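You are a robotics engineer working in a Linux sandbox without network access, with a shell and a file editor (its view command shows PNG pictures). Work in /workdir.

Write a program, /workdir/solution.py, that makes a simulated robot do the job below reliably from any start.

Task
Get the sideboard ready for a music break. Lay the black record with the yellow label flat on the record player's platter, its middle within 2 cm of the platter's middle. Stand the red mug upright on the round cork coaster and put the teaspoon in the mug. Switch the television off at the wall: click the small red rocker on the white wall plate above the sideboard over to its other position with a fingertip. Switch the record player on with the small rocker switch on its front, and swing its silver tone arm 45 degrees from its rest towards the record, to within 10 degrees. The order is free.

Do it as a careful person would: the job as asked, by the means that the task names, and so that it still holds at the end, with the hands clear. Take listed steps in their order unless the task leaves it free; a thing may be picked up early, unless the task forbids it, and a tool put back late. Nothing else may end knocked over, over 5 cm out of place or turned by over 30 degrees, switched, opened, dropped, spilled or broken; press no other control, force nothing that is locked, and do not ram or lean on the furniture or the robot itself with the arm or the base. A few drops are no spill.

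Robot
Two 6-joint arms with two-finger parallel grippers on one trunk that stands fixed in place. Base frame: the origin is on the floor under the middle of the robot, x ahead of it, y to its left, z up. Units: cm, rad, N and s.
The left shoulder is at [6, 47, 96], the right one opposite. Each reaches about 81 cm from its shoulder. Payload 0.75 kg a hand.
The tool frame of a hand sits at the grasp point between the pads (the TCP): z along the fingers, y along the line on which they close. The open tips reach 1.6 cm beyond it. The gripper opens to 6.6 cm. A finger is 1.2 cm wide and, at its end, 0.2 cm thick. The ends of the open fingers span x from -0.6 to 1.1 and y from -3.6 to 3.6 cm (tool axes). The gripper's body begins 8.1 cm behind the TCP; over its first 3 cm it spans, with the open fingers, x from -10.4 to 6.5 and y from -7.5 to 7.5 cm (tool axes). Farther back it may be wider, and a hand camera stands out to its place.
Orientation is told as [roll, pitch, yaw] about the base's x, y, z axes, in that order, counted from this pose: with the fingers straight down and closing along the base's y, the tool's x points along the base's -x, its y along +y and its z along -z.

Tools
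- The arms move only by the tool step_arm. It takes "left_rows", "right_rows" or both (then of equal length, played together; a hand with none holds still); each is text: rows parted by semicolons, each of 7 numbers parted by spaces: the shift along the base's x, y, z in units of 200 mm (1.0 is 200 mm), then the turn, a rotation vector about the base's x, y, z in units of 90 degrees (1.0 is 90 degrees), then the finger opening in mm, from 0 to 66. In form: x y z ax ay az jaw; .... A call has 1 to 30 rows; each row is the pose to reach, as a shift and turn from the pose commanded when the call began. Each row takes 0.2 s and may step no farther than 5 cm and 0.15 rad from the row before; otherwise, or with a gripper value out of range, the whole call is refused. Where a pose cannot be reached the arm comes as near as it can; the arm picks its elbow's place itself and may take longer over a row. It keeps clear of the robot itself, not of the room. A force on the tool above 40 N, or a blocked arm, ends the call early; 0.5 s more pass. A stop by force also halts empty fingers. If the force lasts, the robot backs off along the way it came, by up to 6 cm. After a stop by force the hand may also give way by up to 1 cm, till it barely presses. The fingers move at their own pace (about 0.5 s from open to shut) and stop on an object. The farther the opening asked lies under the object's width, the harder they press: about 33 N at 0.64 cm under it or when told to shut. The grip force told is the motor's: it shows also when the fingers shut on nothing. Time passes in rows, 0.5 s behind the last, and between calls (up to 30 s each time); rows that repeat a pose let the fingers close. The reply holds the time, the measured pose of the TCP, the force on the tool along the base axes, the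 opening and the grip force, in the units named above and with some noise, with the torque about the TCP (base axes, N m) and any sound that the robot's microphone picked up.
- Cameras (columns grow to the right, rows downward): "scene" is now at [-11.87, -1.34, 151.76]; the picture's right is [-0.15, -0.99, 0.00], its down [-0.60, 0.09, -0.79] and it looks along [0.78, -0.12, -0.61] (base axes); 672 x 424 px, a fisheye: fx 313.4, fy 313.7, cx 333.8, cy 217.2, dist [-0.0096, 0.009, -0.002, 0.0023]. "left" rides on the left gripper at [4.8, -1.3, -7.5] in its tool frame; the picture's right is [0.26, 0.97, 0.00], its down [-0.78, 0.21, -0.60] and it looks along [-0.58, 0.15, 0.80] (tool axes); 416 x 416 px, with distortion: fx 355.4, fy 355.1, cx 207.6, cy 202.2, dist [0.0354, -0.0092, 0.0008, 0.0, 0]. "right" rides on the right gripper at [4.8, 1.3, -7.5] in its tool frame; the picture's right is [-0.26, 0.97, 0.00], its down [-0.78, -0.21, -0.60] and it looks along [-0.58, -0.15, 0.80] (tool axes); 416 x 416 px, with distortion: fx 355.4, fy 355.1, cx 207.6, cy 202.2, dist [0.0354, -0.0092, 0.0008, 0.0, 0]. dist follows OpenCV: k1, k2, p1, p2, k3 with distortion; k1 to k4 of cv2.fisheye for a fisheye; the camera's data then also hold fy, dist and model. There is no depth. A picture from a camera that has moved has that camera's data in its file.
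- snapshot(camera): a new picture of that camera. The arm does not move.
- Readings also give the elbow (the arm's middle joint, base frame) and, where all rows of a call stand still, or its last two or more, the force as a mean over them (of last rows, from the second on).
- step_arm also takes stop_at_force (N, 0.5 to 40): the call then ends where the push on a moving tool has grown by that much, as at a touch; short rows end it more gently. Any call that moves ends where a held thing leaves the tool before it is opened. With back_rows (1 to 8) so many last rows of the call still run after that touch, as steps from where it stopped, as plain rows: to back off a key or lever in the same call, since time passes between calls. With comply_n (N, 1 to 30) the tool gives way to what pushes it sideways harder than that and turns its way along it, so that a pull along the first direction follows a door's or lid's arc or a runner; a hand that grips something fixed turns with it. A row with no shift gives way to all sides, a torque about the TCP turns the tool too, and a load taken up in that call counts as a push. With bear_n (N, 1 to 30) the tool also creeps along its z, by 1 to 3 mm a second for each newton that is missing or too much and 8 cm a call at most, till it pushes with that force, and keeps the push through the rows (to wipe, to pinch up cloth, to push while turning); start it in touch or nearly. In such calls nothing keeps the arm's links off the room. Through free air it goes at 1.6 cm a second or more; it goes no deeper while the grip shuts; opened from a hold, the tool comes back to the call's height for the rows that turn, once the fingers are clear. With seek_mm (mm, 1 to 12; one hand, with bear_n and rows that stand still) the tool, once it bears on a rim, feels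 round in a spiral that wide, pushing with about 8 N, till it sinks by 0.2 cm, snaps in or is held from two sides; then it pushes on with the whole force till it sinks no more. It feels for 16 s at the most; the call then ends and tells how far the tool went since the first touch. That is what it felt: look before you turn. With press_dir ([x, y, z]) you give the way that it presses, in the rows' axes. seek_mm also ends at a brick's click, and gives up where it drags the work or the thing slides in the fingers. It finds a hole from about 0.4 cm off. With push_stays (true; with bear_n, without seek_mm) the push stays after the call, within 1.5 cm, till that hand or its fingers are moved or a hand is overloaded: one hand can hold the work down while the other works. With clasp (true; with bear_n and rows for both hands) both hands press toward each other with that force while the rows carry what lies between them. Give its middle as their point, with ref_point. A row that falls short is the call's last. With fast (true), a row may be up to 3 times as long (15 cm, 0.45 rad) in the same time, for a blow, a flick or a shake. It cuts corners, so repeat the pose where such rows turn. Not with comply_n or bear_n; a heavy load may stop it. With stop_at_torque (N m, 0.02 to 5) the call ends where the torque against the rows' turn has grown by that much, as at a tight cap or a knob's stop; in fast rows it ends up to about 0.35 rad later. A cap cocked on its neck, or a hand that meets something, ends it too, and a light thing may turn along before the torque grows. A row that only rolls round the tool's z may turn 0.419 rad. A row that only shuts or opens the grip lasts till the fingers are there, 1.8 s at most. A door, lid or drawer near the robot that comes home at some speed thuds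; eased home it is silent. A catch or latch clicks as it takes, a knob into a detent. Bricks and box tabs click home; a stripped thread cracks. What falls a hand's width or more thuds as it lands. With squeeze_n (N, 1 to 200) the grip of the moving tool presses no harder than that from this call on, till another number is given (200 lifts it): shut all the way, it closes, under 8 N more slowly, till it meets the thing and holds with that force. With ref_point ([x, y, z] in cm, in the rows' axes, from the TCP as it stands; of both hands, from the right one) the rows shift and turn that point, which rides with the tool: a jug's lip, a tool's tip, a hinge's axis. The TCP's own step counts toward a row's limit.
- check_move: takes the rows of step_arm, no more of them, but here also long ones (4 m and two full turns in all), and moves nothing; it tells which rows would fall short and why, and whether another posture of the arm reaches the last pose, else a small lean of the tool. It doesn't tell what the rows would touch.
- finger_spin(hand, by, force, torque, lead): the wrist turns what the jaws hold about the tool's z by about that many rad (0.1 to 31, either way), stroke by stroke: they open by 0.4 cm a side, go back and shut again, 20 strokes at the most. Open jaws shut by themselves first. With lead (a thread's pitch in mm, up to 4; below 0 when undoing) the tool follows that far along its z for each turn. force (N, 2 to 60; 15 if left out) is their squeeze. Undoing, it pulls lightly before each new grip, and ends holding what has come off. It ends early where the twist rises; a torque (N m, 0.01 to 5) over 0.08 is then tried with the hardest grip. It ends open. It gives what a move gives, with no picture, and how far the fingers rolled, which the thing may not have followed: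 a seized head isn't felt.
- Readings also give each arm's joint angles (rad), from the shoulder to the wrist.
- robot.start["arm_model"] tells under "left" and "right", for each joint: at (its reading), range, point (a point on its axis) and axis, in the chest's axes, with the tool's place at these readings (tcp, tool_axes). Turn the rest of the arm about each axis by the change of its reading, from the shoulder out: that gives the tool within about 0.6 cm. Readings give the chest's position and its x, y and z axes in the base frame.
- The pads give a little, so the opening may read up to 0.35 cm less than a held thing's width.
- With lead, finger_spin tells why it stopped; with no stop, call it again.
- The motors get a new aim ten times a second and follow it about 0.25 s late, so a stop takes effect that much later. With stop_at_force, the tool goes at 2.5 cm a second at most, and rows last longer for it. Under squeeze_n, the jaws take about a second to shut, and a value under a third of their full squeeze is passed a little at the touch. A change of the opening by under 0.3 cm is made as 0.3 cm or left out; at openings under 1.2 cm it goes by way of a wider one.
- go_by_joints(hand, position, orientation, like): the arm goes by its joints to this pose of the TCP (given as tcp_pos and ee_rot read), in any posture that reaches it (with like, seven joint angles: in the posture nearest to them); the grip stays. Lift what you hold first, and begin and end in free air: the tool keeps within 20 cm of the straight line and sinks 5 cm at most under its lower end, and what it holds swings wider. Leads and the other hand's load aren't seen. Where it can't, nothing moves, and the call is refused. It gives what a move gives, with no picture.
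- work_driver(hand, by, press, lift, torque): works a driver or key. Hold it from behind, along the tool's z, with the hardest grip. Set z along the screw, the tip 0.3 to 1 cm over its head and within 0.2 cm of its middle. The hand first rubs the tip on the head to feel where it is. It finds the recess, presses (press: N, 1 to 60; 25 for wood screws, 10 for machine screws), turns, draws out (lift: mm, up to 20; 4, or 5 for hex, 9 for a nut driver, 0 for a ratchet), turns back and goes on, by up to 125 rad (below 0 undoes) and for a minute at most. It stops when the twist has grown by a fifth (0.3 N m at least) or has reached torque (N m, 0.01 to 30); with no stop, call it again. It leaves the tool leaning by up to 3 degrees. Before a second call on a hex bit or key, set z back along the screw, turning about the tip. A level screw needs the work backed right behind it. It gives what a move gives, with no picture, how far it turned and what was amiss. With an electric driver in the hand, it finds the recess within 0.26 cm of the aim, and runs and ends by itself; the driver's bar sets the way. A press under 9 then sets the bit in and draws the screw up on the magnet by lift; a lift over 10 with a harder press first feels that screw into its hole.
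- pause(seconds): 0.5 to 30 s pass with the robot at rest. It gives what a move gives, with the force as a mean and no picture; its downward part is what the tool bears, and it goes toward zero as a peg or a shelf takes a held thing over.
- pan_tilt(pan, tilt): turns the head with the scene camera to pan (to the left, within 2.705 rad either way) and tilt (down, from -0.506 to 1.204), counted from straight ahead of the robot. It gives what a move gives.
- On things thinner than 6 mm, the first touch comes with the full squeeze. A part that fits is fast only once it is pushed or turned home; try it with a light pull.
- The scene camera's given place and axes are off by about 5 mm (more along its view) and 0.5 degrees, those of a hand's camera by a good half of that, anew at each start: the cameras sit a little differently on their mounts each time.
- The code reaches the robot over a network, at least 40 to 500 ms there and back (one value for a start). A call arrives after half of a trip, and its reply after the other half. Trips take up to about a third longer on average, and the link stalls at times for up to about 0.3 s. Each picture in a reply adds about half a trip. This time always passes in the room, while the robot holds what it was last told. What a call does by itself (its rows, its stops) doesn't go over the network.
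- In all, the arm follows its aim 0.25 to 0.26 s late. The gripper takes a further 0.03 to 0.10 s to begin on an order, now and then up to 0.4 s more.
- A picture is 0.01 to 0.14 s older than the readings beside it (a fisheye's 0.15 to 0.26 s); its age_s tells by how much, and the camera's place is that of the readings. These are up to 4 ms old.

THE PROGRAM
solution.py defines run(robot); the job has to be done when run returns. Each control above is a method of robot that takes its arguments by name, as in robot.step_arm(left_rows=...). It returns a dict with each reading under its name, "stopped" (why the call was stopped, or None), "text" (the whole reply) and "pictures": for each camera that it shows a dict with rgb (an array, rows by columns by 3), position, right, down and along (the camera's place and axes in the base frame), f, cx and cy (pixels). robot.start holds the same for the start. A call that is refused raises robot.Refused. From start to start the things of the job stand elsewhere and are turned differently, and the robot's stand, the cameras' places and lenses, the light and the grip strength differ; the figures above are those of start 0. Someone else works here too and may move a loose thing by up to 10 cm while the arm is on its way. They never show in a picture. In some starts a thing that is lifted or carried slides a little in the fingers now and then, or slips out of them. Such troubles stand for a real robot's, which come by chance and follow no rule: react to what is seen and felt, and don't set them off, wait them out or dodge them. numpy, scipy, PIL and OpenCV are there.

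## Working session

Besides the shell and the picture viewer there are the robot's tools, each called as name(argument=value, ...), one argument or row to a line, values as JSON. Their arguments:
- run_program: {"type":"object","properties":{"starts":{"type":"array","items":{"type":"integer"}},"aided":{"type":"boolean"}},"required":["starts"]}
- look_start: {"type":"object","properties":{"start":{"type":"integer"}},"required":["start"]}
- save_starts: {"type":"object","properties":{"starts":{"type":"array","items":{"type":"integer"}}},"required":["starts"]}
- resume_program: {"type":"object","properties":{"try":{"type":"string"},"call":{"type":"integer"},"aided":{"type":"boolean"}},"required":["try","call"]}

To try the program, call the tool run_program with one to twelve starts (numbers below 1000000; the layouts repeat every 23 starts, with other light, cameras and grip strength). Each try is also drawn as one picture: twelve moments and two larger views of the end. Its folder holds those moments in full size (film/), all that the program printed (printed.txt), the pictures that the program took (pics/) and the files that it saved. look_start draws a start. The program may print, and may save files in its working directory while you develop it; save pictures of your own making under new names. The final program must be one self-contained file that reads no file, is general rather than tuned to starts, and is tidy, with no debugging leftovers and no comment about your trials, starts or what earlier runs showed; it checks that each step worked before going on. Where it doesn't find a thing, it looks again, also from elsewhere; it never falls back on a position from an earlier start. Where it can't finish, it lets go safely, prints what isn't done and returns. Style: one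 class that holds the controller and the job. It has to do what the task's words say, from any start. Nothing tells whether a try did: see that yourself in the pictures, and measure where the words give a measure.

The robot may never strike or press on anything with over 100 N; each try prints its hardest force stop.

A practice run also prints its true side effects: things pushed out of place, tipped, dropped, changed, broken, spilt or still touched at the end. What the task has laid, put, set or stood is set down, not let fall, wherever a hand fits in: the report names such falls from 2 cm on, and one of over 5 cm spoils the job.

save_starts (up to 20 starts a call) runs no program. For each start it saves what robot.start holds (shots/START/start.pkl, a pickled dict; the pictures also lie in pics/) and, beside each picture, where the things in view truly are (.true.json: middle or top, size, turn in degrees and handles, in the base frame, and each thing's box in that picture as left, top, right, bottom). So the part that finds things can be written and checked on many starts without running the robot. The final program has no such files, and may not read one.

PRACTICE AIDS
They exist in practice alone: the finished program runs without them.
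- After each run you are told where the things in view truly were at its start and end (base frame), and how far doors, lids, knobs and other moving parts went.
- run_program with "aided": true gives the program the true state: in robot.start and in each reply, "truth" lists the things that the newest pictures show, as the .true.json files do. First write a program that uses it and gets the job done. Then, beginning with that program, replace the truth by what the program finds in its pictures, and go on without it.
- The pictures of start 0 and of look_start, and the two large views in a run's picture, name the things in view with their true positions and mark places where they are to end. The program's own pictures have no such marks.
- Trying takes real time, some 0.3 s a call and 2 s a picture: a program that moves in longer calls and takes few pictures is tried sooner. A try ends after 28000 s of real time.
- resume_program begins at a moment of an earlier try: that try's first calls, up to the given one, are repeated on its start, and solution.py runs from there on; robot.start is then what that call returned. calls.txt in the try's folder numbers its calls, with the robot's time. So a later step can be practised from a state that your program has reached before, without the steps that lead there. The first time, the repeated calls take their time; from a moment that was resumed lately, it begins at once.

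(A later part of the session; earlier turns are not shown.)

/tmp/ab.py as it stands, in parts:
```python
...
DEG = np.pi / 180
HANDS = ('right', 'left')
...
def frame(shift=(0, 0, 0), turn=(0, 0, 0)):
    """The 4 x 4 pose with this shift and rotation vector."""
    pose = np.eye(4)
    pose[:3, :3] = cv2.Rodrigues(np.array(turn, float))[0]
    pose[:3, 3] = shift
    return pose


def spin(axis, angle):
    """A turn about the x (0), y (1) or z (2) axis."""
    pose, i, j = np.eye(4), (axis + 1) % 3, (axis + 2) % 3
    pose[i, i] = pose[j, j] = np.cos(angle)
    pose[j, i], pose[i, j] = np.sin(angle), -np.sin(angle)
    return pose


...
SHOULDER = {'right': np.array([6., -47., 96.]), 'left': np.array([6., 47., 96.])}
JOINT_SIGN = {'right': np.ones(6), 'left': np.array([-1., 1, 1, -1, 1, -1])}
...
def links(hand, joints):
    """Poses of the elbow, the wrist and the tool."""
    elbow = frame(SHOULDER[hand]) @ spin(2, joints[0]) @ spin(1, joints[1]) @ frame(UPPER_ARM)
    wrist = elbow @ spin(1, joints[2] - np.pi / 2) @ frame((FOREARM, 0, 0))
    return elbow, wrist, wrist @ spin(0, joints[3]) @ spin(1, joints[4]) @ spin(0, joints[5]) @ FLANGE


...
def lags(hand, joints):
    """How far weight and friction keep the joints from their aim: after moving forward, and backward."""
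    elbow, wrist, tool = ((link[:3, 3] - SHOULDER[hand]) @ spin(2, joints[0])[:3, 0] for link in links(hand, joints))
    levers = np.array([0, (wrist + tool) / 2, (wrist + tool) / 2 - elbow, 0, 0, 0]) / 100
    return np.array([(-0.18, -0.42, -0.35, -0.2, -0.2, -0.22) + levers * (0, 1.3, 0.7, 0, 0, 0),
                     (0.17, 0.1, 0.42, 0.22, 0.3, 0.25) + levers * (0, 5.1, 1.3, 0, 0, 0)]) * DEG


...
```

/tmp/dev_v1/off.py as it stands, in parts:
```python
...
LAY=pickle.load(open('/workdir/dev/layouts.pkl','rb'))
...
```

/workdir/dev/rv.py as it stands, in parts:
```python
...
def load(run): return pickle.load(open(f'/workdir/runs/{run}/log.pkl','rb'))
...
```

```bash
cd /workdir/dev && cat tail_dev.py ed.py tr.sh vw.py rv.py o4.py off.py build.sh; ls ../runs | tr '\n' ' '; nproc; free -g
```

```text
import pickle, traceback, time
class Dev(MusicBreak):
    "practice only: logs calls and views"
    LOG, VIEWS = [], []
    def say(self, *a): print(f"[{self.reply['t']:.0f}]", *a, file=self.out, flush=True)
    def command(self, call, **k):
        try: r = super().command(call, **k)
        except self.robot.Refused as e:
            self.say('REFUSED', e, np.round(k.get('like', 0), 2), 'from', self.joints[k.get('hand', 'right')]); raise
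        self.LOG.append((call, k, {n: v for n, v in r.items() if n != 'pictures'}))
        h = k.get('hand') or ('left' if 'left_rows' in k else 'right')
        tx = r['text']; snd = [l for l in tx.split('\n') if 'sound' in l.lower() or 'click' in l or 'thud' in l]
        self.say(' ', len(self.LOG), call[:4], h[0], self.place(h).round(2), 'jaw', self.opening[h], 'F', r[h + '_ft_force'], r['stopped'] or '', *snd)
        return r
    def snapshot(self, eye):
        v = super().snapshot(eye); v['n'] = len(self.VIEWS)
        self.VIEWS.append(dict(eye=eye, picture=v['picture'], fits=[], reply={n: x for n, x in self.reply.items() if n != 'pictures'}, before=self.state()))
        return v
    def state(self):
        import copy
        return copy.deepcopy({k: v for k, v in self.__dict__.items() if k not in ('robot', 'out', 'reply', 'overview')})
    def learn(self, view, names=LANDMARKS):
        view.pop('fit', None); view['shares'] = {}
        ok = super().learn(view, names)
        if 'fit' in view:
            self.VIEWS[view['n']]['fits'].append(dict(fit=view['fit'], ok=ok, poses={n: self.pose(n) for n in [*self.nodes, *HANDS]}))
            self.say('view', view['n'], view['eye'], {k: round(float(x), 2) for k, x in view['shares'].items()}, 'z2 %.0f' % view['fit'][-1], 'ok' if ok else 'NONE')
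        return ok
    def find(self, view, name):
        ok = super().find(view, name)
        self.say('find', view['n'], name, ok, 'score %.2f' % view.get('scores', {}).get(name, 0), *((self.place(name).round(2), round(yaw_of(self.pose(name)) / DEG)) if ok else ()))
        return ok
    def best_turn(self, view, pose, yaws, cue, *a, **k):
        r = super().best_turn(view, pose, yaws, cue, *a, **k); self.say('turn', view['n'], cue, '%.1f %.2f' % (r[0] / DEG, r[1])); return r
    def match(self, view, names):
        r = super().match(view, names)
        if len(names) == 1 and 'rocker' in names[0] and view['eye'] != 'scene': self.say('   match', r[2])
        return r
    def see_through(self, chore, **k):
        def logged():
            try: return chore()
            except Exception as e:
                self.say('!!', repr(e)); raise
        return super().see_through(logged, **k)
    def glide(self, hand, *goals, **k):
        d = super().glide(hand, *goals, **k)
        self.say('   glide err', (self.place(hand) - goals[-1][:3, 3]).round(2), 'rot %.1f' % (np.linalg.norm(turn_of(inverse(self.pose(hand)) @ goals[-1])) / DEG))
        return d
def _wrap(n):
    def f(self, *a, **k):
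        self.say('>>', n, *[x for x in a if isinstance(x, (str, float))])
        r = getattr(MusicBreak, n)(self, *a, **k)
        if isinstance(r, (int, float, bool, np.floating, np.bool_)): self.say('<<', n, r)
        return r
    return f
for _n in 'inspect push_record set_aside pick set_down swing_tone_arm tone_arm_angle rocker_lean press_rocker search holds lay_record stand_mug put_spoon_in all_in_place'.split():
    if hasattr(MusicBreak, _n): setattr(Dev, _n, _wrap(_n))
ONLY = []
def run(robot):
    np.set_printoptions(precision=2, suppress=True, linewidth=200)
    Dev.out = open('trace.txt', 'w'); Dev.LOG, Dev.VIEWS = [], []
    job = Dev(robot)
    try:
        if ONLY:
            job.see_through(job.find_things)
            for c in ONLY: print(c, job.see_through((lambda: job.switch(c)) if 'rocker' in c else getattr(job, c)))
        else: job.work()
    except Exception:
        print(traceback.format_exc()[-700:])
    pickle.dump(dict(start=robot.start, log=Dev.LOG, views=Dev.VIEWS, end=job.state()), open('log.pkl', 'wb'))
class Ed:
    def __init__(s,p): s.p='/workdir/dev/'+p;s.s=open(s.p).read()
    def __call__(s,a,b):
        assert s.s.count(a)==1,(s.s.count(a),a);s.s=s.s.replace(a,b);open(s.p,'w').write(s.s)
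A,B,C,D,T=(Ed(p) for p in('a_head.py','b_model.py','c_move.py','d_job.py','tail_dev.py'))
# tr.sh run from to : trace between robot times, without the plain moves unless $4
awk -v a=$2 -v b=$3 '{t=substr($1,2)+0} t>=a&&t<=b' /workdir/runs/$1/trace.txt | sed 's/np.float64//g; s/  */ /g' | grep -v "${4:-^$}" | grep -v '{} z2 0 NONE' | cut -c1-170
"vw.py run cols scale views..: draws the last fit of each logged view"
from off import *
L=pickle.load(open(f'/workdir/runs/{sys.argv[1]}/log.pkl','rb'));ims=[]
for k in map(int,sys.argv[4:]):
    v=L['views'][k];w={'picture':v['picture']}
    if v['fits']: w['fit']=v['fits'][-1]['fit']
    im=draw(w,float(sys.argv[3]));cv2.putText(im,str(k),(4,18),0,.6,(0,255,255),2);ims.append(im)
H=max(i.shape[0] for i in ims);W=max(i.shape[1] for i in ims)
tile([np.pad(i,((0,H-i.shape[0]),(0,W-i.shape[1]),(0,0))) for i in ims],int(sys.argv[2]))
"replays a logged view: m,view=redo(L,k)"
from off import *
import copy
def load(run): return pickle.load(open(f'/workdir/runs/{run}/log.pkl','rb'))
def redo(L,k):
    v=L['views'][k];rb=Fake(L['start']);m=MusicBreak(rb);m.__dict__.update(copy.deepcopy(v['before']));m.reply=v['reply'];rb.pic=v['picture']
    if 'player' in m.nodes and 'platter' not in m.nodes: m.put('platter',frame(PLATTER),np.zeros(6),'player')
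    return m,m.snapshot(v['eye'])
from off import *
st=pickle.load(open('../shots/0/start.pkl','rb'))
def world(s):
    m=MusicBreak(Fake(st));T=LAY[s];o=np.array(T['sea songs record']['centre'])-[60,-31,78.1];Z=np.zeros(6)
    m.put('player',frame(o+[52.4,12,69]),Z);m.put('tone arm',frame(TONE_PIVOT),Z,'player');m.put('player rocker',frame(PLAYER_ROCKER),Z,'player');m.put('platter',frame(PLATTER),Z,'player')
    m.put('wall plate',frame(o+[75.5,-29.3,96.8]),Z);m.put('wall rocker',np.eye(4),Z,'wall plate');m.put('radio',frame(o+[54.4,-56,69]),Z)
    for n in('record','jar'): m.put(n,frame(o+[60,-31,78]),Z)
    t=T['red mug'];m.put('mug',frame([*t['centre'][:2],69])@spin(2,t['yaw']*DEG)@frame((-1.65,0,0)),Z)
    m.put('coaster',frame([*T['cork coaster']['centre'][:2],69]),Z);t=T['teaspoon'];m.put('spoon',frame([*t['centre'][:2],69])@spin(2,(t['yaw']+90)*DEG),Z)
    m.calibrated={'right'};return m
def desc(p): z=p[:3,2];return f"az{np.degrees(np.arctan2(z[1],z[0])):.0f} t{np.degrees(np.arccos(-z[2])):.0f}"
def do(m,n,sup=None):
    sup=sup or GOES_TO[n];p=m.plan(n,sup)
    if p is None: return None
    h,stk,q=p;held=in_hand(n,stk[-1]);g=m.pose(n)@stk[-1];b=m.best_placing(h,n,sup,held,q,m.obstacles([n]));e=m.pose(sup)@b[1][-1]
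    m.put(n,m.pose('platter') if n=='record' else e@held,np.zeros(6));return f"{n[:3]} {h[0]} {desc(g)}>{desc(e)} {b[0]:.1f}"+(" short %.1f"%np.linalg.norm((b[1][-1]@held)[:2,3]) if n=="record" else "")
class Stop(Exception): pass
def strokes(m):
    out=[]
    def bs(options,opening,name):
        obstacles,body,rated=m.obstacles([name]),hand_points(opening),[]
        for (liking,stroke,tag),hand in itertools.product(options,HANDS):
            e=m.rate(hand,stroke,obstacles,body[body[:,2]<-1])
            if e and m.clearance(hand,e[1][0],obstacles,hand_points(WIDE))>1: rated.append((round(float(e[0]+liking+.3*(hand in m.calibrated)),1),hand[0],tag if np.ndim(tag)==1 else desc(tag)+' x%.1f y%.1f like %.1f'%(tag[2,0],tag[2,1],liking)))
        out.append(f'{name[:4]} {len(rated)} {sorted(rated)[-2:]}');raise Stop
    m.best_stroke=bs
    for f in (lambda:m.press_rocker('wall rocker',-1,6),lambda:m.swing_tone_arm(0),lambda:m.press_rocker('player rocker',1,6)):
        try: f()
        except Stop: pass
    return out
def one(s):
    m=world(s);o=[do(m,'record'),do(m,'mug'),do(m,'spoon')];o=o[:0] if len(sys.argv)==6 else o
    return s,*o,*(strokes(m) if s in (0,1,2,6,17) else ())
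if __name__=='__main__':
    from multiprocessing import Pool
    for r in Pool(2).map(one,map(int,sys.argv[1:]) if sys.argv[1:] else range(23)): print(*r,sep=' | ')
"offline replay helpers"
import pickle,sys,glob,json,time
src=open('/workdir/dev/a_head.py').read()+open('/workdir/dev/b_model.py').read()+open('/workdir/dev/c_move.py').read()+open('/workdir/dev/d_job.py').read()
open('/tmp/ab.py','w').write(src);exec(compile(src,'/tmp/ab.py','exec'))
np.set_printoptions(precision=2,suppress=True,linewidth=200)
class Fake:
    def __init__(s,start): s.start=start
    def snapshot(s,camera): return {'pictures':{camera:s.pic}}
def draw(view,scale=1):
    im=(255*(view['picture']['rgb'][:,:,::-1]/255)**.75).astype(np.uint8);im=cv2.resize(im,None,fx=scale,fy=scale,interpolation=cv2.INTER_CUBIC)
    if 'fit' in view:
        px,good,free=view['fit'][:3]
        for u,g,f in zip(px,good,free): cv2.circle(im,tuple(np.round(((u+.5)*scale-.5)*16).astype(int)),14,(0,255,0) if g else (0,0,255) if f else (255,128,0),-1,cv2.LINE_AA,4)
    return im
def tile(ims,cols,out='/workdir/dev/s.png',scale=1):
    ims=ims+[ims[0]*0]*(-len(ims)%cols);cv2.imwrite(out,cv2.resize(np.vstack([np.hstack(ims[i:i+cols]) for i in range(0,len(ims),cols)]),None,fx=scale,fy=scale,interpolation=cv2.INTER_AREA))
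LAY=pickle.load(open('/workdir/dev/layouts.pkl','rb'))
TN={'player':'record player','record':'sea songs record','mug':'red mug','coaster':'cork coaster','spoon':'teaspoon','wall plate':'television fused spur switch'}
def err(m,s,n):
    T=LAY[s%23].get(TN[n])
    if T is None or n not in m.nodes: return None
    p=np.array(T['pivot'] if n=='wall plate' else T['centre'][:2]+[T['foot_top_z'][0]]);e=m.place(n)-p
    if n=='spoon': e[2]=wrap(yaw_of(m.pose(n))-(T['yaw']+90)*DEG)/DEG
    if n=='player': e[2]=yaw_of(m.pose(n))/DEG
    return e
RUNS={0:'005_start0',23:'005_start23',46:'005_start46',3:'006_start3',4:'006_start4',5:'006_start5',8:'006_start8'}
def replay(s):
    L=pickle.load(open(f'/workdir/runs/{RUNS[s]}/log.pkl','rb'));rb=Fake(L[0][1]);m=MusicBreak(rb)
    for n,r in L[1:]:
        if 't' in r: m.take_readings(r)
        if n=='snap':
            (eye,rb.pic),=r['pictures'].items();yield m,eye
def survey(m,v):
    for n in ('player','record','radio','mug','coaster','spoon','wall plate'): m.find(v,n)
    m.put('tone arm',frame(TONE_PIVOT),np.zeros(6),'player');m.put('player rocker',frame(PLAYER_ROCKER),[.1,.1,.1,0,ROCKER_THROW,0],'player')
    m.put('jar',m.pose('record'),np.zeros(6))
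cd /workdir/dev; cat a_head.py b_model.py c_move.py d_job.py tail_${1:-dev}.py > ../solution.py; python -m py_compile ../solution.py
003_start0 004_start0 005_start0 005_start23 005_start46 006_start3 006_start4 006_start5 006_start8 007_start3 008_start3 009_start0 009_start1 009_start2 009_start6 010_start0 010_start1 010_start17 011_start17 011_start2 012_start17 013_start17 014_start118 014_start119 014_start122 014_start124 014_start127 014_start136 015_start200 015_start201 015_start202 015_start203 015_start204 015_start205 015_start206 015_start207 015_start208 015_start209 015_start210 015_start211 2
               total        used        free      shared  buff/cache   available
Mem:               3           0           3           0           0           3
Swap:              0           0           0
```

View /workdir/start0/pics/000_scene.png

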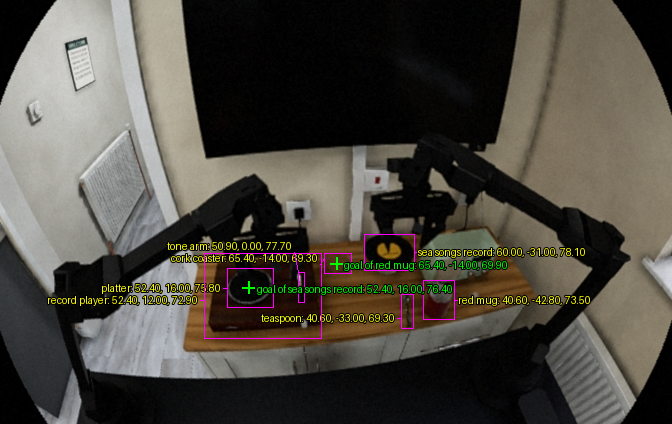

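```bash
cd /workdir/dev && export OMP_NUM_THREADS=1 OPENBLAS_NUM_THREADS=1 && cat k18.py k7.py && python - <<'E'
from off import *
for s in range(23):
    T=LAY[s];o=np.array(T['sea songs record']['centre'])-[60,-31,78.1]
    t=T['red mug'];mg=(frame([*t['centre'][:2],69])@spin(2,t['yaw']*DEG)@frame((-1.65,0,0)))[:2,3]
    print(s,o[:2],'mug',mg-o[:2],round(t['yaw']),'coaster',np.array(T['cork coaster']['centre'][:2])-o[:2],'spoon',np.array(T['teaspoon']['centre'][:2])-o[:2],round(T['teaspoon']['yaw']+90))
print(list(LAY[0].keys()))
E
```

```text
from rv import *
import matplotlib; matplotlib.use('Agg'); import matplotlib.pyplot as P
rows=[]
for f in sorted(glob.glob('/workdir/runs/01[45]_*')):
    L=load(f.split('/')[-1]);prev=L['start']
    for c,k,r in L['log']:
        if c=='go_by_joints' and not r['stopped']:
            h=k['hand'];J=lambda x:np.delete(x,2)*JOINT_SIGN[h]
            aim,q,q0=J(k['like']),J(r[h+'_joint angles']),J(prev[h+'_joint angles'])
            e,w,t=(np.linalg.norm((l[:3,3]-SHOULDER[h])[:2]) for l in links(h,q))
            fw,bw=lags(h,q);hd=np.clip((q-q0)/(.1*DEG),-1,1);pred=aim+(fw+bw+hd*(fw-bw))/2
            rows.append([int(f[-3:]),(w+t)/2,*(q-aim)[1:3]/DEG,*(q-q0)[1:3]/DEG,(links(h,q)[2]-links(h,pred)[2])[2,3],fw[1]/DEG,bw[1]/DEG,r['t']-prev['t']])
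        prev=r
R=np.array(rows);f,a=P.subplots(1,3,figsize=(15,5))
a[0].scatter(R[:,1],R[:,2],c=np.clip(R[:,4],-10,10),cmap='coolwarm',s=8);a[0].plot(R[:,1],R[:,7],'k.',R[:,1],R[:,8],'k.',ms=1);a[0].set_title('shoulder lag vs lever')
a[1].scatter(R[:,1],R[:,6],c=np.clip(R[:,4],-10,10),cmap='coolwarm',s=8);a[1].set_title('z error')
u=sorted(set(R[:,0]));far=R[:,1]>48;a[2].scatter([u.index(x) for x in R[far,0]],R[far,6],c=np.clip(R[far,4],-10,10),cmap='coolwarm',s=8);a[2].set_xticks(range(len(u)),[int(x) for x in u],rotation=90)
P.tight_layout();P.savefig('s.png',dpi=80)
from rv import *
import os
if not os.path.exists('spoons.pkl') or sys.argv[1:]:
  V=pickle.load(open('spoons.pkl','rb')) if os.path.exists('spoons.pkl') else []
  for run in sys.argv[1:] or ['009_start0','009_start1','009_start6','010_start0','010_start1','010_start17','011_start17','011_start2']:
    L=load(run);lines=open(f'/workdir/runs/{run}/trace.txt').read().split('\n')
    for k,t in [(int(l.split()[2]),'True' in n) for l,n in zip(lines,lines[1:]) if ' turn ' in l and ('metal' in l or 'grey' in l)]:
        m,v=redo(L,k);m.learn(v);m.enter(v,'mug');V.append((run,k,t,{a:b for a,b in m.__dict__.items() if a!='robot'},v))
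  pickle.dump(V,open('spoons.pkl','wb'))
V=pickle.load(open('spoons.pkl','rb'))
for r0,r1,side,slope in [(3.7,4.6,1.2,1.7),(4.0,5.0,1.3,1.7),(4.3,5.1,1.3,1.7),(4.0,5.0,1.3,1.4),(3.8,5.2,1.3,1.5),(4.3,5.3,1.4,1.4)]:
    o={True:[],False:[]}
    for run,k,t,d,v in V:
        m=MusicBreak.__new__(MusicBreak);m.__dict__.update(d);v['cues']['grey']=colour_classes(v['rgb'])['metal']
        handle=np.array([[r,0,MUG_HEIGHT+slope*(r-3.55)] for r in np.linspace(r0,r1,9)])
        o[t].append(m.best_turn(v,m.pose('mug'),np.arange(0,360,3),'grey',handle,[handle+(0,s,0) for s in (-side,side)])[1])
    print(r0,r1,side,slope,np.sort(o[True])[:5],np.sort(o[False])[-5:])
0 [0. 0.] mug [ 39.1 -42.1] -25 coaster [ 65.4 -14. ] spoon [ 40.6 -33. ] -12
1 [ 5. -5.] mug [ 43.18 -29.07] -68 coaster [ 56.9 -14.8] spoon [ 40.6 -15.9] 15
2 [ 0. 20.] mug [ 40.25 -49.18] -176 coaster [ 62.3 -11.9] spoon [ 44.4 -27.4] 113
3 [0. 0.] mug [ 37.86 -50.2 ] -7 coaster [ 51.9 -11.9] spoon [ 44.8 -25.1] 38
4 [0. 0.] mug [ 39.21 -47.12] 53 coaster [ 51.6 -15.5] spoon [ 44.8 -27.3] -23
5 [0. 0.] mug [ 41.53 -44.65] -91 coaster [ 52.3 -14.7] spoon [ 40.9 -35.1] -8
6 [5. 0.] mug [ 41.74 -40.05] -88 coaster [ 53.3 -15.3] spoon [ 40.8 -26.6] 93
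7 [5. 0.] mug [ 41.15 -45.21] -134 coaster [ 58.4 -13.6] spoon [ 40.8 -29.2] 129
8 [0. 0.] mug [ 39.65 -42.53] 1 coaster [ 52.4 -15.5] spoon [ 40.5 -30.7] -1
9 [0. 0.] mug [ 40.97 -33.02] 146 coaster [ 60.6 -19.1] spoon [ 45.3 -13.6] 154
10 [0. 0.] mug [ 38.16 -46.16] -85 coaster [ 62.8 -12.9] spoon [ 47.6 -24.4] 269
11 [0. 0.] mug [ 37.62 -45.65] -94 coaster [ 65.6 -13.1] spoon [ 38.3 -26.5] -56
12 [0. 0.] mug [ 40.89 -44.97] -165 coaster [ 57.6 -20.3] spoon [ 44.3 -21.1] 172
13 [0. 0.] mug [ 45.13 -34.87] -172 coaster [ 63.3 -13.8] spoon [ 45.4 -24.9] 208
14 [0. 0.] mug [ 38.06 -42.61] -21 coaster [ 61.7 -17.4] spoon [ 48.1 -16. ] -84
15 [5. 0.] mug [ 42.7 -45.8] -166 coaster [ 58.1 -12.6] spoon [ 38.  -31.4] -61
16 [0. 0.] mug [ 38.33 -45.37] -98 coaster [ 56.4 -16.7] spoon [ 46.1 -27.2] 103
17 [0. 5.] mug [ 38.57 -36.8 ] -42 coaster [ 65.1 -17.8] spoon [ 46.5 -21.3] -38
18 [0. 0.] mug [ 42.39 -41.95] -164 coaster [ 66.8 -19.6] spoon [ 40.2 -19.2] 51
19 [0. 0.] mug [ 41.15 -42.49] -121 coaster [ 62.7 -18.1] spoon [ 40.3 -16.5] 104
20 [5. 0.] mug [ 41.  -40.4] 104 coaster [ 54.4 -18.6] spoon [ 39.7 -22.4] 232
21 [0. 5.] mug [ 38.27 -44.19] -47 coaster [ 59.7 -19.9] spoon [ 44.6 -25.7] -47
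22 [0. 5.] mug [ 40.64 -45.42] 113 coaster [ 52.3 -12.4] spoon [ 47.3 -28.1] 161
['sea songs record', 'record player platter', 'red mug', 'cork coaster', 'teaspoon', 'television fused spur switch', 'record player switch', 'tone arm', 'platter', 'record player']
```

```bash
cd /workdir/dev && export OMP_NUM_THREADS=1 OPENBLAS_NUM_THREADS=1 && cat > k18.py <<'E'
from rv import *
rows=[]
for f in sorted(glob.glob('/workdir/runs/01[45]_*')):
    L=load(f.split('/')[-1]);prev=L['start']
    for c,k,r in L['log']:
        if c=='go_by_joints' and not r['stopped']:
            h=k['hand'];J=lambda x:np.delete(x,2)*JOINT_SIGN[h]
            aim,q,q0=J(k['like']),J(r[h+'_joint angles']),J(prev[h+'_joint angles'])
            e,w,t=(np.linalg.norm((l[:3,3]-SHOULDER[h])[:2]) for l in links(h,q))
            fw,bw=lags(h,q);hd=np.clip((q-q0)/(.1*DEG),-1,1);pred=aim+(fw+bw+hd*(fw-bw))/2
            rows.append([int(f[-3:]),(w+t)/2,*(q-aim)[1:3]/DEG,*(q-q0)[1:3]/DEG,(links(h,q)[2]-links(h,pred)[2])[2,3],fw[1]/DEG,bw[1]/DEG,r['t']-prev['t'],h=='left'])
        prev=r
R=np.array(rows);np.save('k18.npy',R)
for lo in range(20,70,8):
  for sg in (1,-1):
    s=(R[:,1]>=lo)&(R[:,1]<lo+8)&(R[:,4]*sg>0)
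    if s.sum(): print(lo,sg,s.sum(),'lag',np.percentile(R[s,2],[0,10,50,90,100]),'model',R[s,7 if sg>0 else 8].mean().round(2),'zerr',np.percentile(R[s,6],[0,10,50,90,100]))
print(R[R[:,6]<-1.5])
E
python k18.py
```

```text
20 1 17 lag [-0.33 -0.31 -0.17  0.08  0.25] model -0.09 zerr [-0.2  -0.17 -0.05 -0.01  0.04]
20 -1 297 lag [0.86 0.98 1.21 1.33 2.02] model 1.22 zerr [-0.34 -0.08  0.    0.08  0.69]
28 1 43 lag [-0.29 -0.14 -0.    0.14  0.21] model -0.0 zerr [-0.14 -0.08 -0.03  0.03  0.07]
28 -1 57 lag [1.48 1.6  1.86 2.14 2.31] model 1.74 zerr [-0.49 -0.3  -0.09  0.07  0.22]
36 1 117 lag [-0.13 -0.04  0.1   0.23  0.32] model 0.11 zerr [-0.29 -0.12 -0.04  0.06  0.21]
36 -1 103 lag [1.76 1.94 2.17 2.43 2.8 ] model 2.16 zerr [-0.52 -0.16 -0.01  0.17  0.57]
44 1 204 lag [-0.12  0.07  0.22  0.35  0.6 ] model 0.2 zerr [-0.56 -0.16 -0.06  0.03  0.16]
44 -1 177 lag [0.7  2.29 2.53 2.75 3.22] model 2.53 zerr [-0.72 -0.19 -0.01  0.19  1.38]
52 1 260 lag [-0.11  0.17  0.32  0.48  3.14] model 0.3 zerr [-2.52 -0.21 -0.05  0.07  0.53]
52 -1 138 lag [2.45 2.65 2.86 3.05 4.09] model 2.91 zerr [-1.1  -0.12  0.06  0.26  0.62]
60 1 71 lag [0.05 0.26 0.42 0.7  3.43] model 0.38 zerr [-2.94 -0.63 -0.13  0.05  0.75]
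60 -1 22 lag [2.73 2.98 3.18 3.4  4.04] model 3.28 zerr [-0.8  -0.03  0.09  0.35  0.44]
[[209.    58.26   2.76  -0.32  12.49 -16.5   -1.91   0.33   3.05   2.5    1.  ]
 [209.    64.24   3.38  -0.24  10.6  -15.3   -2.91   0.41   3.35   2.5    1.  ]
 [209.    59.51   3.14  -0.03  11.75 -13.81  -2.52   0.35   3.12   2.4    1.  ]
 [209.    64.96   3.36  -0.24   9.11 -13.18  -2.9    0.42   3.4    2.4    1.  ]
 [209.    65.01   3.43  -0.34  15.18 -21.6   -2.94   0.42   3.4    2.4    1.  ]]
```

```bash
cd /workdir/dev && export OMP_NUM_THREADS=1 OPENBLAS_NUM_THREADS=1 && ls ../runs/015_start201 && cat > k19.py <<'E'
from rv import *
rows=[]
for f in sorted(glob.glob('/workdir/runs/01[45]_*')):
    L=load(f.split('/')[-1])
    for c,k,r in L['log']:
        h=k.get('hand') or ('left' if 'left_rows' in k else 'right')
        if c=='go_by_joints' or (c=='step_arm' and r['stopped']):
            q=np.delete(r[h+'_joint angles'],2)*JOINT_SIGN[h]
            e,w,t=(np.linalg.norm((l[:3,3]-SHOULDER[h])[:2]) for l in links(h,q))
            rows.append([int(f[-3:]),q[2],(w+t)/2,abs(q[4]),np.linalg.norm(r[h+'_ft_force']),c=='step_arm' and 'force' in r['stopped'] and 'stop_at_force' not in k,h=='left'])
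R=np.array(rows)
for lo in np.arange(.4,2.2,.15):
    s=(R[:,1]>=lo)&(R[:,1]<lo+.15)&(R[:,5]==0)
    if s.sum(): print('%.2f'%lo,s.sum(),np.percentile(R[s,4],[10,50,90,100]),'lever',R[s,2].mean().round())
s=R[R[:,5]==1];print(len(s));print(np.unique(s[:,[0,1,2,3,6]].round(1),axis=0))
E
python k19.py; cat > k20.py <<'E'
from rv import *
for f in sorted(glob.glob('/workdir/runs/01[45]_*')):
    L=load(f.split('/')[-1]);last={}
    for i,(c,k,r) in enumerate([(0,0,L['start'])]+L['log']):
        for T in r.get('truth',[]) if isinstance(r.get('truth'),list) else []:
            n=T.get('name');p=T.get('centre')
            if p is None: continue
            p=np.array(p);near=min(np.linalg.norm(np.array(r[h+'_tcp_pos'])-p) for h in HANDS)
            if n in last and np.linalg.norm(p-last[n][0])>1 and min(near,last[n][1])>11 and n!='tone arm': print(f[-3:],i,c,r['t'],n,last[n][0],p,'near %.0f %.0f'%(last[n][1],near),'dt',round(r['t']-last[n][2]))
            last[n]=(p,near,r['t'])
E
python k20.py | head -40
```

```text
calls.txt
film
film.png
log.pkl
pics
printed.txt
solution.py
trace.txt
0.55 12 [10.   29.47 32.32 34.27] lever 61.0
0.70 19 [ 6.64 29.35 35.88 36.7 ] lever 60.0
0.85 103 [ 6.75 24.64 30.26 34.91] lever 58.0
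1.00 194 [ 6.85 22.1  26.02 32.09] lever 56.0
1.15 166 [ 8.19 20.17 24.27 26.83] lever 54.0
1.30 144 [ 7.32 17.87 22.12 24.7 ] lever 51.0
1.45 147 [ 7.42 16.85 19.79 22.83] lever 48.0
1.60 158 [ 6.09 15.35 18.56 20.81] lever 46.0
1.75 115 [ 5.95 14.25 18.04 21.59] lever 43.0
1.90 326 [ 8.17 12.17 13.74 18.58] lever 25.0
2.05 73 [ 6.3  11.25 16.34 17.68] lever 36.0
2.20 37 [ 6.65 10.42 15.7  17.07] lever 32.0
23
[[118.    1.9  40.7   0.6   0. ]
 [209.    0.8  62.5   0.7   1. ]
 [209.    0.8  62.6   0.7   1. ]
 [209.    0.8  62.8   0.7   1. ]
 [209.    0.8  62.8   0.8   1. ]
 [209.    0.8  62.9   0.7   1. ]
 [209.    0.8  62.9   0.8   1. ]
 [209.    0.8  63.    0.7   1. ]
 [209.    0.8  63.1   0.7   1. ]
 [209.    0.8  63.2   0.7   1. ]
 [209.    1.3  52.8   0.8   1. ]]
200 100 step_arm 233.4 sea songs record [51.6 15.7 76.5] [53.2 16.2 76.5] near 23 24 dt 7
200 101 step_arm 234.9 sea songs record [53.2 16.2 76.5] [52.4 16.8 76.5] near 24 25 dt 2
200 103 step_arm 237.6 sea songs record [51.6 16.2 76.5] [52.5 15.2 76.5] near 25 25 dt 1
200 106 go_by_joints 244.6 sea songs record [52.5 15.2 76.5] [53.2 16.2 76.5] near 21 46 dt 3
203 176 step_arm 406.8 sea songs record [51.8 15.6 76.5] [52.7 16.7 76.5] near 22 22 dt 7
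203 179 step_arm 411.2 sea songs record [51.7 16.1 76.5] [52.6 15.3 76.5] near 24 24 dt 1
209 133 go_by_joints 319.5 red mug [64.9  9.2 74.1] [67.2  9.9 74. ] near 20 16 dt 2
209 154 go_by_joints 369.0 red mug [66.6  9.6 74.1] [68.3  9.9 73.9] near 15 16 dt 2
209 155 step_arm 372.0 red mug [68.3  9.9 73.9] [69.4 10.1 73.7] near 16 15 dt 3
209 212 go_by_joints 531.2 red mug [66.   9.2 74.1] [68.4  9.7 73.8] near 23 17 dt 2
209 213 step_arm 533.9 red mug [68.4  9.7 73.8] [69.5  9.9 73.6] near 17 15 dt 3
209 217 step_arm 542.1 teaspoon [60.4  1.6 70.4] [60.3  0.9 69.3] near 14 20 dt 3
210 115 step_arm 303.7 sea songs record [52.1 13.  76.5] [54.3 13.6 76.5] near 21 22 dt 7
210 116 step_arm 305.3 sea songs record [54.3 13.6 76.5] [55.4 16.2 76.5] near 22 26 dt 2
210 118 step_arm 308.5 sea songs record [55.4 16.5 76.5] [51.8 19.  76.5] near 27 26 dt 1
210 119 go_by_joints 310.2 sea songs record [51.8 19.  76.5] [50.  17.8 76.5] near 26 25 dt 2
210 121 go_by_joints 314.2 sea songs record [50.4 18.3 76.5] [53.  19.  76.5] near 54 55 dt 2
210 122 go_by_joints 316.9 sea songs record [53.  19.  76.5] [53.6 13.2 76.5] near 55 33 dt 3
210 123 go_by_joints 319.0 sea songs record [53.6 13.2 76.5] [50.9 13.3 76.5] near 33 22 dt 2
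210 124 go_by_joints 320.3 sea songs record [50.9 13.3 76.5] [55.4 16.  76.5] near 22 26 dt 1
210 125 go_by_joints 324.4 sea songs record [55.4 16.  76.5] [53.2 13.1 76.5] near 26 42 dt 4
210 126 go_by_joints 327.3 sea songs record [53.2 13.1 76.5] [52.2 19.  76.5] near 42 32 dt 3
210 128 go_by_joints 333.7 sea songs record [52.5 19.  76.5] [54.  13.4 76.5] near 48 59 dt 3
211 118 step_arm 289.7 sea songs record [52.  15.6 76.5] [52.3 16.6 76.5] near 23 23 dt 7
```

```bash
cd /workdir/dev && export OMP_NUM_THREADS=1 OPENBLAS_NUM_THREADS=1 && cat > k21.py <<'E'
from rv import *
name=sys.argv[1]
for run in sys.argv[2:]:
    L=load(run);last=None;out=[]
    for i,(c,k,r) in enumerate([(0,0,L['start'])]+L['log']):
        for T in r.get('truth',[]):
            if T.get('name')==name:
                p=np.array(T['centre'])
                if last is None or np.linalg.norm(p-last)>.6: out.append(f"{i}@{r['t']:.0f} {p}");last=p
    print(run,*out[:14],sep='; ')
E
python k21.py teaspoon 015_start201 015_start206 014_start118; grep -h "!!" ../runs/01[45]*/trace.txt | sed 's/^\[[0-9]*\]//' | sort | uniq -c | sort -rn; grep -n "no longer" ../runs/01[45]*/trace.txt | cut -c1-120; python - <<'E'
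from rv import *
L=load('015_start201');print(L['log'][40][2]['truth'][:2]);print(L['log'][40][2]['text'])
E
```

```text
015_start201; 0@0 [ 46.5 -16.3  69.3]; 98@282 [ 49.9 -15.5  69.4]; 99@287 [ 55.7 -14.1  69.3]; 106@305 [ 55.7 -14.1  73.2]; 107@308 [ 46.1 -21.2  93.3]; 108@311 [ 66.2 -11.3  87.9]; 109@316 [ 65.9 -11.5  81.4]; 110@319 [ 65.6 -11.5  76.5]; 111@321 [ 66.3 -10.7  76.2]
015_start206; 0@0 [ 47.3 -23.1  69.3]; 59@154 [ 42.  -30.1  69.3]; 68@179 [ 41.7 -30.   73.4]; 69@182 [ 40.3 -11.   75.3]; 70@184 [40.3 -6.9 73.3]; 71@187 [40.5 -7.  69.9]; 72@188 [40.6 -6.8 69.3]; 83@214 [40.3 -6.9 73.2]; 84@217 [40.4 -6.9 79. ]; 85@218 [46.9 -4.9 92.8]; 86@220 [53.9 -7.3 87.8]; 87@224 [53.9 -7.4 81.7]; 88@227 [53.8 -7.7 76.4]; 89@228 [54.4 -7.7 76.2]
014_start118
     24  !! RuntimeError('cannot find the mug')
     12  !! RuntimeError('the record is no longer where it was')
     11  !! RuntimeError('neither arm can bring the spoon to the mug')
      7  !! RuntimeError('cannot make out the coaster')
      6  !! RuntimeError('neither hand can get a view of the mug')
      6  !! RuntimeError('cannot make out the tone arm')
      6  !! RuntimeError('cannot find the coaster')
      5  !! RuntimeError('cannot make out how the player rocker stands')
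      4  !! RuntimeError('the right arm was stopped (right hand): the held thing left the tool; the commanded pose is now the measured one')
      2  !! RuntimeError('the spoon is no longer where it was')
      2  !! RuntimeError('the right arm finds no clear way')
      1  !! RuntimeError('the right arm was stopped in row 5 (right hand): the held thing left the tool; the commanded pose is now the measured one')
      1  !! RuntimeError('the left arm was stopped in row 6 (left hand): the held thing left the tool; the commanded pose is now the measured one')
      1  !! RuntimeError('the left arm was stopped in row 5 (left hand): the force on the tool passed its limit at 40 N (the readings are from after the stop); the commanded pose is now the measured one')
      1  !! RuntimeError('the left arm was stopped in row 11 (left hand): the held thing left the tool; the commanded pose is now the measured one')
      1  !! RuntimeError('cannot find the spoon')
../runs/015_start201/trace.txt:84:[94] !! RuntimeError('the record is no longer where it was')
../runs/015_start201/trace.txt:96:[108] !! RuntimeError('the record is no longer where it was')
../runs/015_start201/trace.txt:110:[123] !! RuntimeError('the record is no longer where it was')
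../runs/015_start201/trace.txt:122:[136] !! RuntimeError('the record is no longer where it was')
../runs/015_start201/trace.txt:134:[151] !! RuntimeError('the record is no longer where it was')
../runs/015_start201/trace.txt:158:[175] !! RuntimeError('the record is no longer where it was')
../runs/015_start201/trace.txt:274:[282] !! RuntimeError('the spoon is no longer where it was')
../runs/015_start201/trace.txt:383:[382] !! RuntimeError('the record is no longer where it was')
../runs/015_start201/trace.txt:396:[398] !! RuntimeError('the record is no longer where it was')
../runs/015_start201/trace.txt:407:[411] !! RuntimeError('the record is no longer where it was')
../runs/015_start201/trace.txt:418:[425] !! RuntimeError('the record is no longer where it was')
../runs/015_start201/trace.txt:441:[446] !! RuntimeError('the record is no longer where it was')
../runs/015_start201/trace.txt:465:[469] !! RuntimeError('the record is no longer where it was')
../runs/015_start206/trace.txt:166:[152] !! RuntimeError('the spoon is no longer where it was')
[{'name': 'sea songs record', 'centre': [44.4, 16.8, 76.2], 'size': [17.2, 17.2, 0.2], 'yaw': 163.0, 'tilt': 8, 'foot_top_z': [74.4, 78.0]}, {'name': 'record player platter', 'top': [52.4, 21.0, 76.4], 'size': [5.0, 5.0], 'yaw': 110.0}]
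t: 121.2
left_tcp_pos: [37.84, 25.78, 86.94]
left_ee_rot: [-1.15, 0.256, 0.927]
left_ft_force: [3.3, -3.6, 8.8]
left_ft_torque: [0.23, 0.24, 0.11]
left_gripper_width: 6.59
left_grasp_force: 0.0
left_joint angles: [0.435, 0.232, 0.0, 2.649, -0.375, -0.92, 1.955]
left_elbow: [17.5, 41.69, 123.8]
right_tcp_pos: [29.7, -56.98, 111.14]
right_ee_rot: [0.0, -0.442, -0.4]
right_ft_force: [2.5, -0.7, 0.2]
right_ft_torque: [0.01, 0.01, -0.03]
right_gripper_width: 6.59
right_grasp_force: 0.1
right_joint angles: [-0.4, -0.613, 0.0, 2.007, 0.0, 1.306, 0.0]
right_elbow: [-5.39, -42.2, 123.97]
chest position: [0.01, -0.01, 96.0]
chest axes: [[1.0, 0.0, 0.0], [0.0, 1.0, 0.0], [0.0, 0.0, 1.0]]
head pan, tilt: [-0.152, 0.848]
```

```bash
cd /workdir/dev && for r in 015_start201 015_start208 015_start204; do t=$(grep -m1 ">> set_down record" ../runs/$r/trace.txt | cut -d']' -f1 | tr -d '['); echo $r; sh tr.sh $r $((t+8)) $((t+30)) 'view\|>>\|<<' | head -14; done
```

```text
015_start201
[54] 19 step r [44.27 13.94 81.64] jaw 0.1 F [4.5, 8.5, -3.9] 
[54] glide err [-0.1 -0.09 -0.36] rot 0.5
[55] 20 step r [44.46 14.07 82.23] jaw 0.08 F [-2.5, -1.0, -7.2] 
[55] glide err [0.09 0.03 0.22] rot 0.6
[58] 21 step r [44.31 14.75 79.1 ] jaw 0.7 F [-8.6, -14.2, 13.2] 
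[58] glide err [-0.06 0.71 1.81] rot 2.2
[60] 22 step r [44.36 14.83 79.23] jaw 3.0 F [3.1, 7.9, -3.1] 
[63] 23 step r [40.28 11.03 84.66] jaw 3.0 F [8.3, 15.2, -10.4] 
[63] glide err [0.16 0.02 0.18] rot 0.4
[65] 24 step r [40.25 10.96 84.64] jaw 6.59 F [8.4, 14.3, -10.1] 
[67] 25 go_b r [ 56.71 -38.65 106.08] jaw 6.59 F [15.2, 5.8, 0.3] 
[69] 26 go_b r [ 30.83 -56.6 111.52] jaw 6.59 F [9.8, -2.7, 7.3] 
[72] 27 go_b l [ 44. 20.11 101.87] jaw 6.59 F [-16.1, 11.8, -6.2] 
015_start208
[46] 21 step r [49.37 7.97 78.95] jaw 0.52 F [-10.7, -17.0, 11.7] 
[46] glide err [0.06 0.51 1.63] rot 1.8
[48] 22 step r [49.4 7.96 78.95] jaw 3.02 F [0.1, 1.5, 0.2] 
[51] 23 step r [44.44 5.36 84.7 ] jaw 3.02 F [10.5, 16.8, -10.1] 
[51] glide err [0.14 0.02 0.57] rot 0.5
[52] 24 step r [44.39 5.33 84.7 ] jaw 6.61 F [8.0, 12.8, -9.6] 
[54] 25 go_b r [ 55.93 -23.5 108.6 ] jaw 6.61 F [16.9, 6.4, 0.0] 
[56] 26 go_b r [ 29.83 -56.76 111.03] jaw 6.61 F [9.9, -3.3, 7.5] 
[59] 27 go_b l [ 53.05 8.32 104.07] jaw 6.61 F [-19.3, 13.2, -6.2] 
[62] 28 go_b l [ 44.35 18.01 101.49] jaw 6.61 F [16.8, -12.5, 2.9] 
[66] 29 go_b l [ 55.1 9.96 103.94] jaw 6.61 F [-15.6, 14.8, -6.6] 
015_start204
[44] 19 step r [49.67 9.92 78.55] jaw 0.69 F [-9.5, -11.7, 13.8] 
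[44] glide err [0.13 0.44 1.28] rot 1.7
[46] 20 step r [49.65 9.56 77.43] jaw 3.0 F [-6.5, -7.8, 8.4] 
[48] 21 step r [45.25 6.02 82.96] jaw 3.0 F [9.8, 13.8, -12.5] 
[48] glide err [-0.03 0.13 0.3 ] rot 0.1
[49] 22 step r [45.13 6.06 83.03] jaw 6.6 F [10.8, 13.8, -12.1] 
[52] 23 go_b r [ 55.15 -25.77 105.5 ] jaw 6.6 F [15.8, 6.7, 0.2] 
[53] 24 go_b r [ 30.3 -57.5 110.85] jaw 6.6 F [10.7, -2.5, 8.0] 
[56] 25 go_b l [ 49. 14.91 101.82] jaw 6.6 F [-21.3, 13.0, -8.8] 
[59] 26 go_b l [ 54.9 15.88 104. ] jaw 6.6 F [26.2, -14.3, 7.6] 
[64] 27 go_b l [ 55.39 14.01 103.83] jaw 6.6 F [20.3, -15.9, 4.6] 
[66] 28 go_b l [53.74 14.63 97.44] jaw 6.6 F [-15.5, 14.7, -6.1] 
[66] find 14 record True score 0.96 [55.33 15.19 76.48] 0
```

```bash
cd /workdir/dev && export OMP_NUM_THREADS=1 OPENBLAS_NUM_THREADS=1 && python - <<'E'
from rv import *
L=load('015_start208')
for i in (20,21):
    t=L['log'][i][2]['text'].split('\n');print([l for l in t if not l.startswith(('left','chest','head'))])
import collections
seen=collections.Counter()
for f in sorted(glob.glob('/workdir/runs/01[45]_*')):
    L=load(f.split('/')[-1])
    for c,k,r in L['log']:
        for l in r['text'].split('\n'):
            if not l.startswith(('left_','right_','chest','head','t:')): seen[''.join(x for x in l if not x.isdigit())[:200]]+=1
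for k,v in seen.most_common(20): print(v,k)
E
for r in $(ls ../runs | grep '^01[45]'); do t=$(grep -m1 ">> set_down record" ../runs/$r/trace.txt | cut -d']' -f1 | tr -d '['); echo -n "$r "; sh tr.sh $r $t $((t+30)) 'view\|>>\|<<' | grep -B2 -m1 'jaw \(3\.0\|2\.9\)' | sed 's/^\[[0-9]*\]//; s/step//' | tr '\n' '|'; grep "find .* record" ../runs/$r/trace.txt | awk -v t=$t '{if (substr($1,2)+0>t) {print $8,$9,$10,$11; exit}}'; done
```

```text
['t: 46.3', 'right_tcp_pos: [49.0, 7.7, 78.94]', 'right_ee_rot: [1.066, -0.011, -1.099]', 'right_ft_force: [-10.7, -17.0, 11.7]', 'right_ft_torque: [0.23, -0.84, -0.15]', 'right_gripper_width: 0.52', 'right_grasp_force: 32.5', 'right_joint angles: [1.042, 1.073, 0.0, 1.08, 1.567, -0.497, 0.295]', 'right_elbow: [20.71, -21.8, 105.1]', "right joints allow a turn about the tool's z of: [2.793, -3.316]"]
['t: 47.7', 'right_tcp_pos: [49.03, 7.69, 78.94]', 'right_ee_rot: [1.07, -0.014, -1.1]', 'right_ft_force: [0.1, 1.5, 0.2]', 'right_mean force: [-0.22, -0.42, -0.17]', 'right_ft_torque: [-0.02, -0.1, -0.15]', 'right_gripper_width: 3.02', 'right_grasp_force: 0.3', 'right_joint angles: [1.042, 1.073, 0.0, 1.08, 1.564, -0.499, 0.295]', 'right_elbow: [20.71, -21.8, 105.1]', "right joints allow a turn about the tool's z of: [2.793, -3.142]"]
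806 right joints allow a turn about the tool's z of: [., -.]
397 left joints allow a turn about the tool's z of: [., -.]
364 stops so far: , the hardest at  N
22 stopped in row  (left hand): the force on the tool passed its limit at  N (the readings are from after the stop); the commanded pose is now the measured one
17 stopped in row  (right hand): the force on the tool changed by as much as was asked; the commanded pose now lies on the row's line, as far along as the tool got
10 stopped in row  (left hand): the force on the tool changed by as much as was asked; the commanded pose now lies on the row's line, as far along as the tool got
5 stopped in row  (right hand): the force on the tool passed its limit at  N (the readings are from after the stop); the commanded pose is now the measured one
4 stopped (right hand): the held thing left the tool; the commanded pose is now the measured one
2 stopped in row  (left hand): the held thing left the tool; the commanded pose is now the measured one
1 heard: crash
1 stopped in row  (right hand): the held thing left the tool; the commanded pose is now the measured one
014_start118  20  r [45.23 11.36 78.92] jaw 0.45 F [-9.9, -14.3, 10.6] | glide err [0.42 0.32 1.48] rot 1.4| 21  r [45.28 11.3 78.93] jaw 2.94 F [0.3, -0.2, -2.0] |[48.9 14.8 76.51] 0
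014_start119  20  r [45.13 12.7 79.39] jaw 0.59 F [-9.7, -13.3, 12.0] | glide err [0.3 0.65 1.92] rot 2.0| 21  r [45.04 12.33 78.01] jaw 3.01 F [-4.3, -5.1, 5.4] |[51.31 17.05 76.65] 0
014_start122  19  r [49.01 10.21 78.73] jaw 0.84 F [-10.1, -12.1, 12.9] | glide err [0.2 0.35 1.37] rot 1.4| 20  r [48.94 9.89 77.66] jaw 2.96 F [-7.8, -10.6, 9.0] |[55.21 15.03 76.67] 0
014_start124  19  r [45.75 11.76 77.91] jaw 0.8 F [-10.0, -13.4, 11.0] | glide err [0.13 0.28 0.87] rot 1.2| 20  r [45.74 11.6 77.36] jaw 2.91 F [-6.3, -9.3, 8.8] |[52.27 16.41 76.62] 0
014_start127  19  r [45.64 11.78 79.42] jaw 0.66 F [-7.9, -12.9, 12.2] | glide err [0.2 0.56 1.81] rot 1.8| 20  r [45.55 11.49 78.19] jaw 2.96 F [-1.7, 0.1, 4.7] |[51.81 15.94 76.58] 0
014_start136  20  r [44.65 14.16 79.04] jaw 0.78 F [-9.6, -14.0, 15.6] | glide err [0.17 0.68 1.77] rot 1.8| 21  r [44.51 13.86 77.72] jaw 2.94 F [-6.0, -10.3, 11.4] |[50.12 19.8 76.82] 0
015_start200  19  r [45.24 12.44 78.52] jaw 0.4 F [-9.0, -15.4, 11.2] | glide err [0.23 0.32 1.09] rot 0.8| 20  r [45.26 12.4 78.47] jaw 3.01 F [0.5, 0.1, -1.5] |[51.67 16.49 76.86] 0
015_start201  21  r [44.31 14.75 79.1 ] jaw 0.7 F [-8.6, -14.2, 13.2] | glide err [-0.06 0.71 1.81] rot 2.2| 22  r [44.36 14.83 79.23] jaw 3.0 F [3.1, 7.9, -3.1] |[45.81 17.59 76.01] 0
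015_start202  20  r [45.75 11.93 78.68] jaw 0.66 F [-8.8, -15.7, 12.4] | glide err [0.13 0.53 1.75] rot 1.5| 21  r [45.74 11.94 78.67] jaw 2.97 F [0.0, -1.3, -1.1] |[51.85 16.6 76.36] 0
015_start203  19  r [45.06 11.26 78.84] jaw 0.41 F [-8.6, -12.5, 10.9] | glide err [0.23 0.25 1.32] rot 1.5| 20  r [44.96 10.97 77.67] jaw 3.0 F [-6.5, -9.2, 7.2] |[51.48 15.89 76.86] 0
015_start204  19  r [49.67 9.92 78.55] jaw 0.69 F [-9.5, -11.7, 13.8] | glide err [0.13 0.44 1.28] rot 1.7| 20  r [49.65 9.56 77.43] jaw 3.0 F [-6.5, -7.8, 8.4] |[55.33 15.19 76.48] 0
015_start205  21  r [44.8 14.31 78.85] jaw 0.78 F [-9.1, -14.7, 15.0] | glide err [0.18 0.59 1.6 ] rot 1.3| 22  r [44.83 14.14 77.96] jaw 2.98 F [1.5, 3.4, 3.8] |[50.49 20.02 76.81] 0
015_start206  19  r [45.48 13.35 78.38] jaw 0.5 F [-9.0, -15.2, 12.5] | glide err [0.14 0.44 0.98] rot 1.1| 20  r [45.31 13.28 77.7 ] jaw 3.01 F [-6.7, -8.9, 7.6] |[50.88 19.4 76.83] 0
015_start207  20  r [45.99 11.45 78.54] jaw 0.7 F [-11.6, -15.2, 12.1] | glide err [0.04 0.58 1.38] rot 1.8| 21  r [46.01 11.09 77.41] jaw 2.98 F [-5.8, -8.5, 7.3] |[52.25 15.8 76.36] 0
015_start208  21  r [49.37 7.97 78.95] jaw 0.52 F [-10.7, -17.0, 11.7] | glide err [0.06 0.51 1.63] rot 1.8| 22  r [49.4 7.96 78.95] jaw 3.02 F [0.1, 1.5, 0.2] |[53.3 9.92 76.83] 0
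015_start209  25  l [42.94 37.71 77.72] jaw 0.32 F [-6.4, 0.4, 9.2] | glide err [0.25 0.18 0.18] rot 0.9| 26  l [42.97 37.7 77.67] jaw 3.04 F [-0.4, 2.5, 4.2] |[51.82 36.82 77. ]
015_start210  20  r [46.71 11.5 79.43] jaw 0.41 F [-8.6, -13.5, 12.4] | glide err [0.35 0.53 1.96] rot 2.2| 21  r [46.84 11.48 79.63] jaw 3.06 F [-0.2, -2.0, 0.7] |[51.03 14.91 76.54] 0
015_start211  21  r [45.03 11.78 79.07] jaw 0.53 F [-8.3, -12.1, 9.2] | glide err [0.23 0.39 1.45] rot 1.7| 22  r [45.02 11.57 78.09] jaw 3.02 F [-7.5, -17.1, 7.9] |[51.55 15.88 76.34] 0
```

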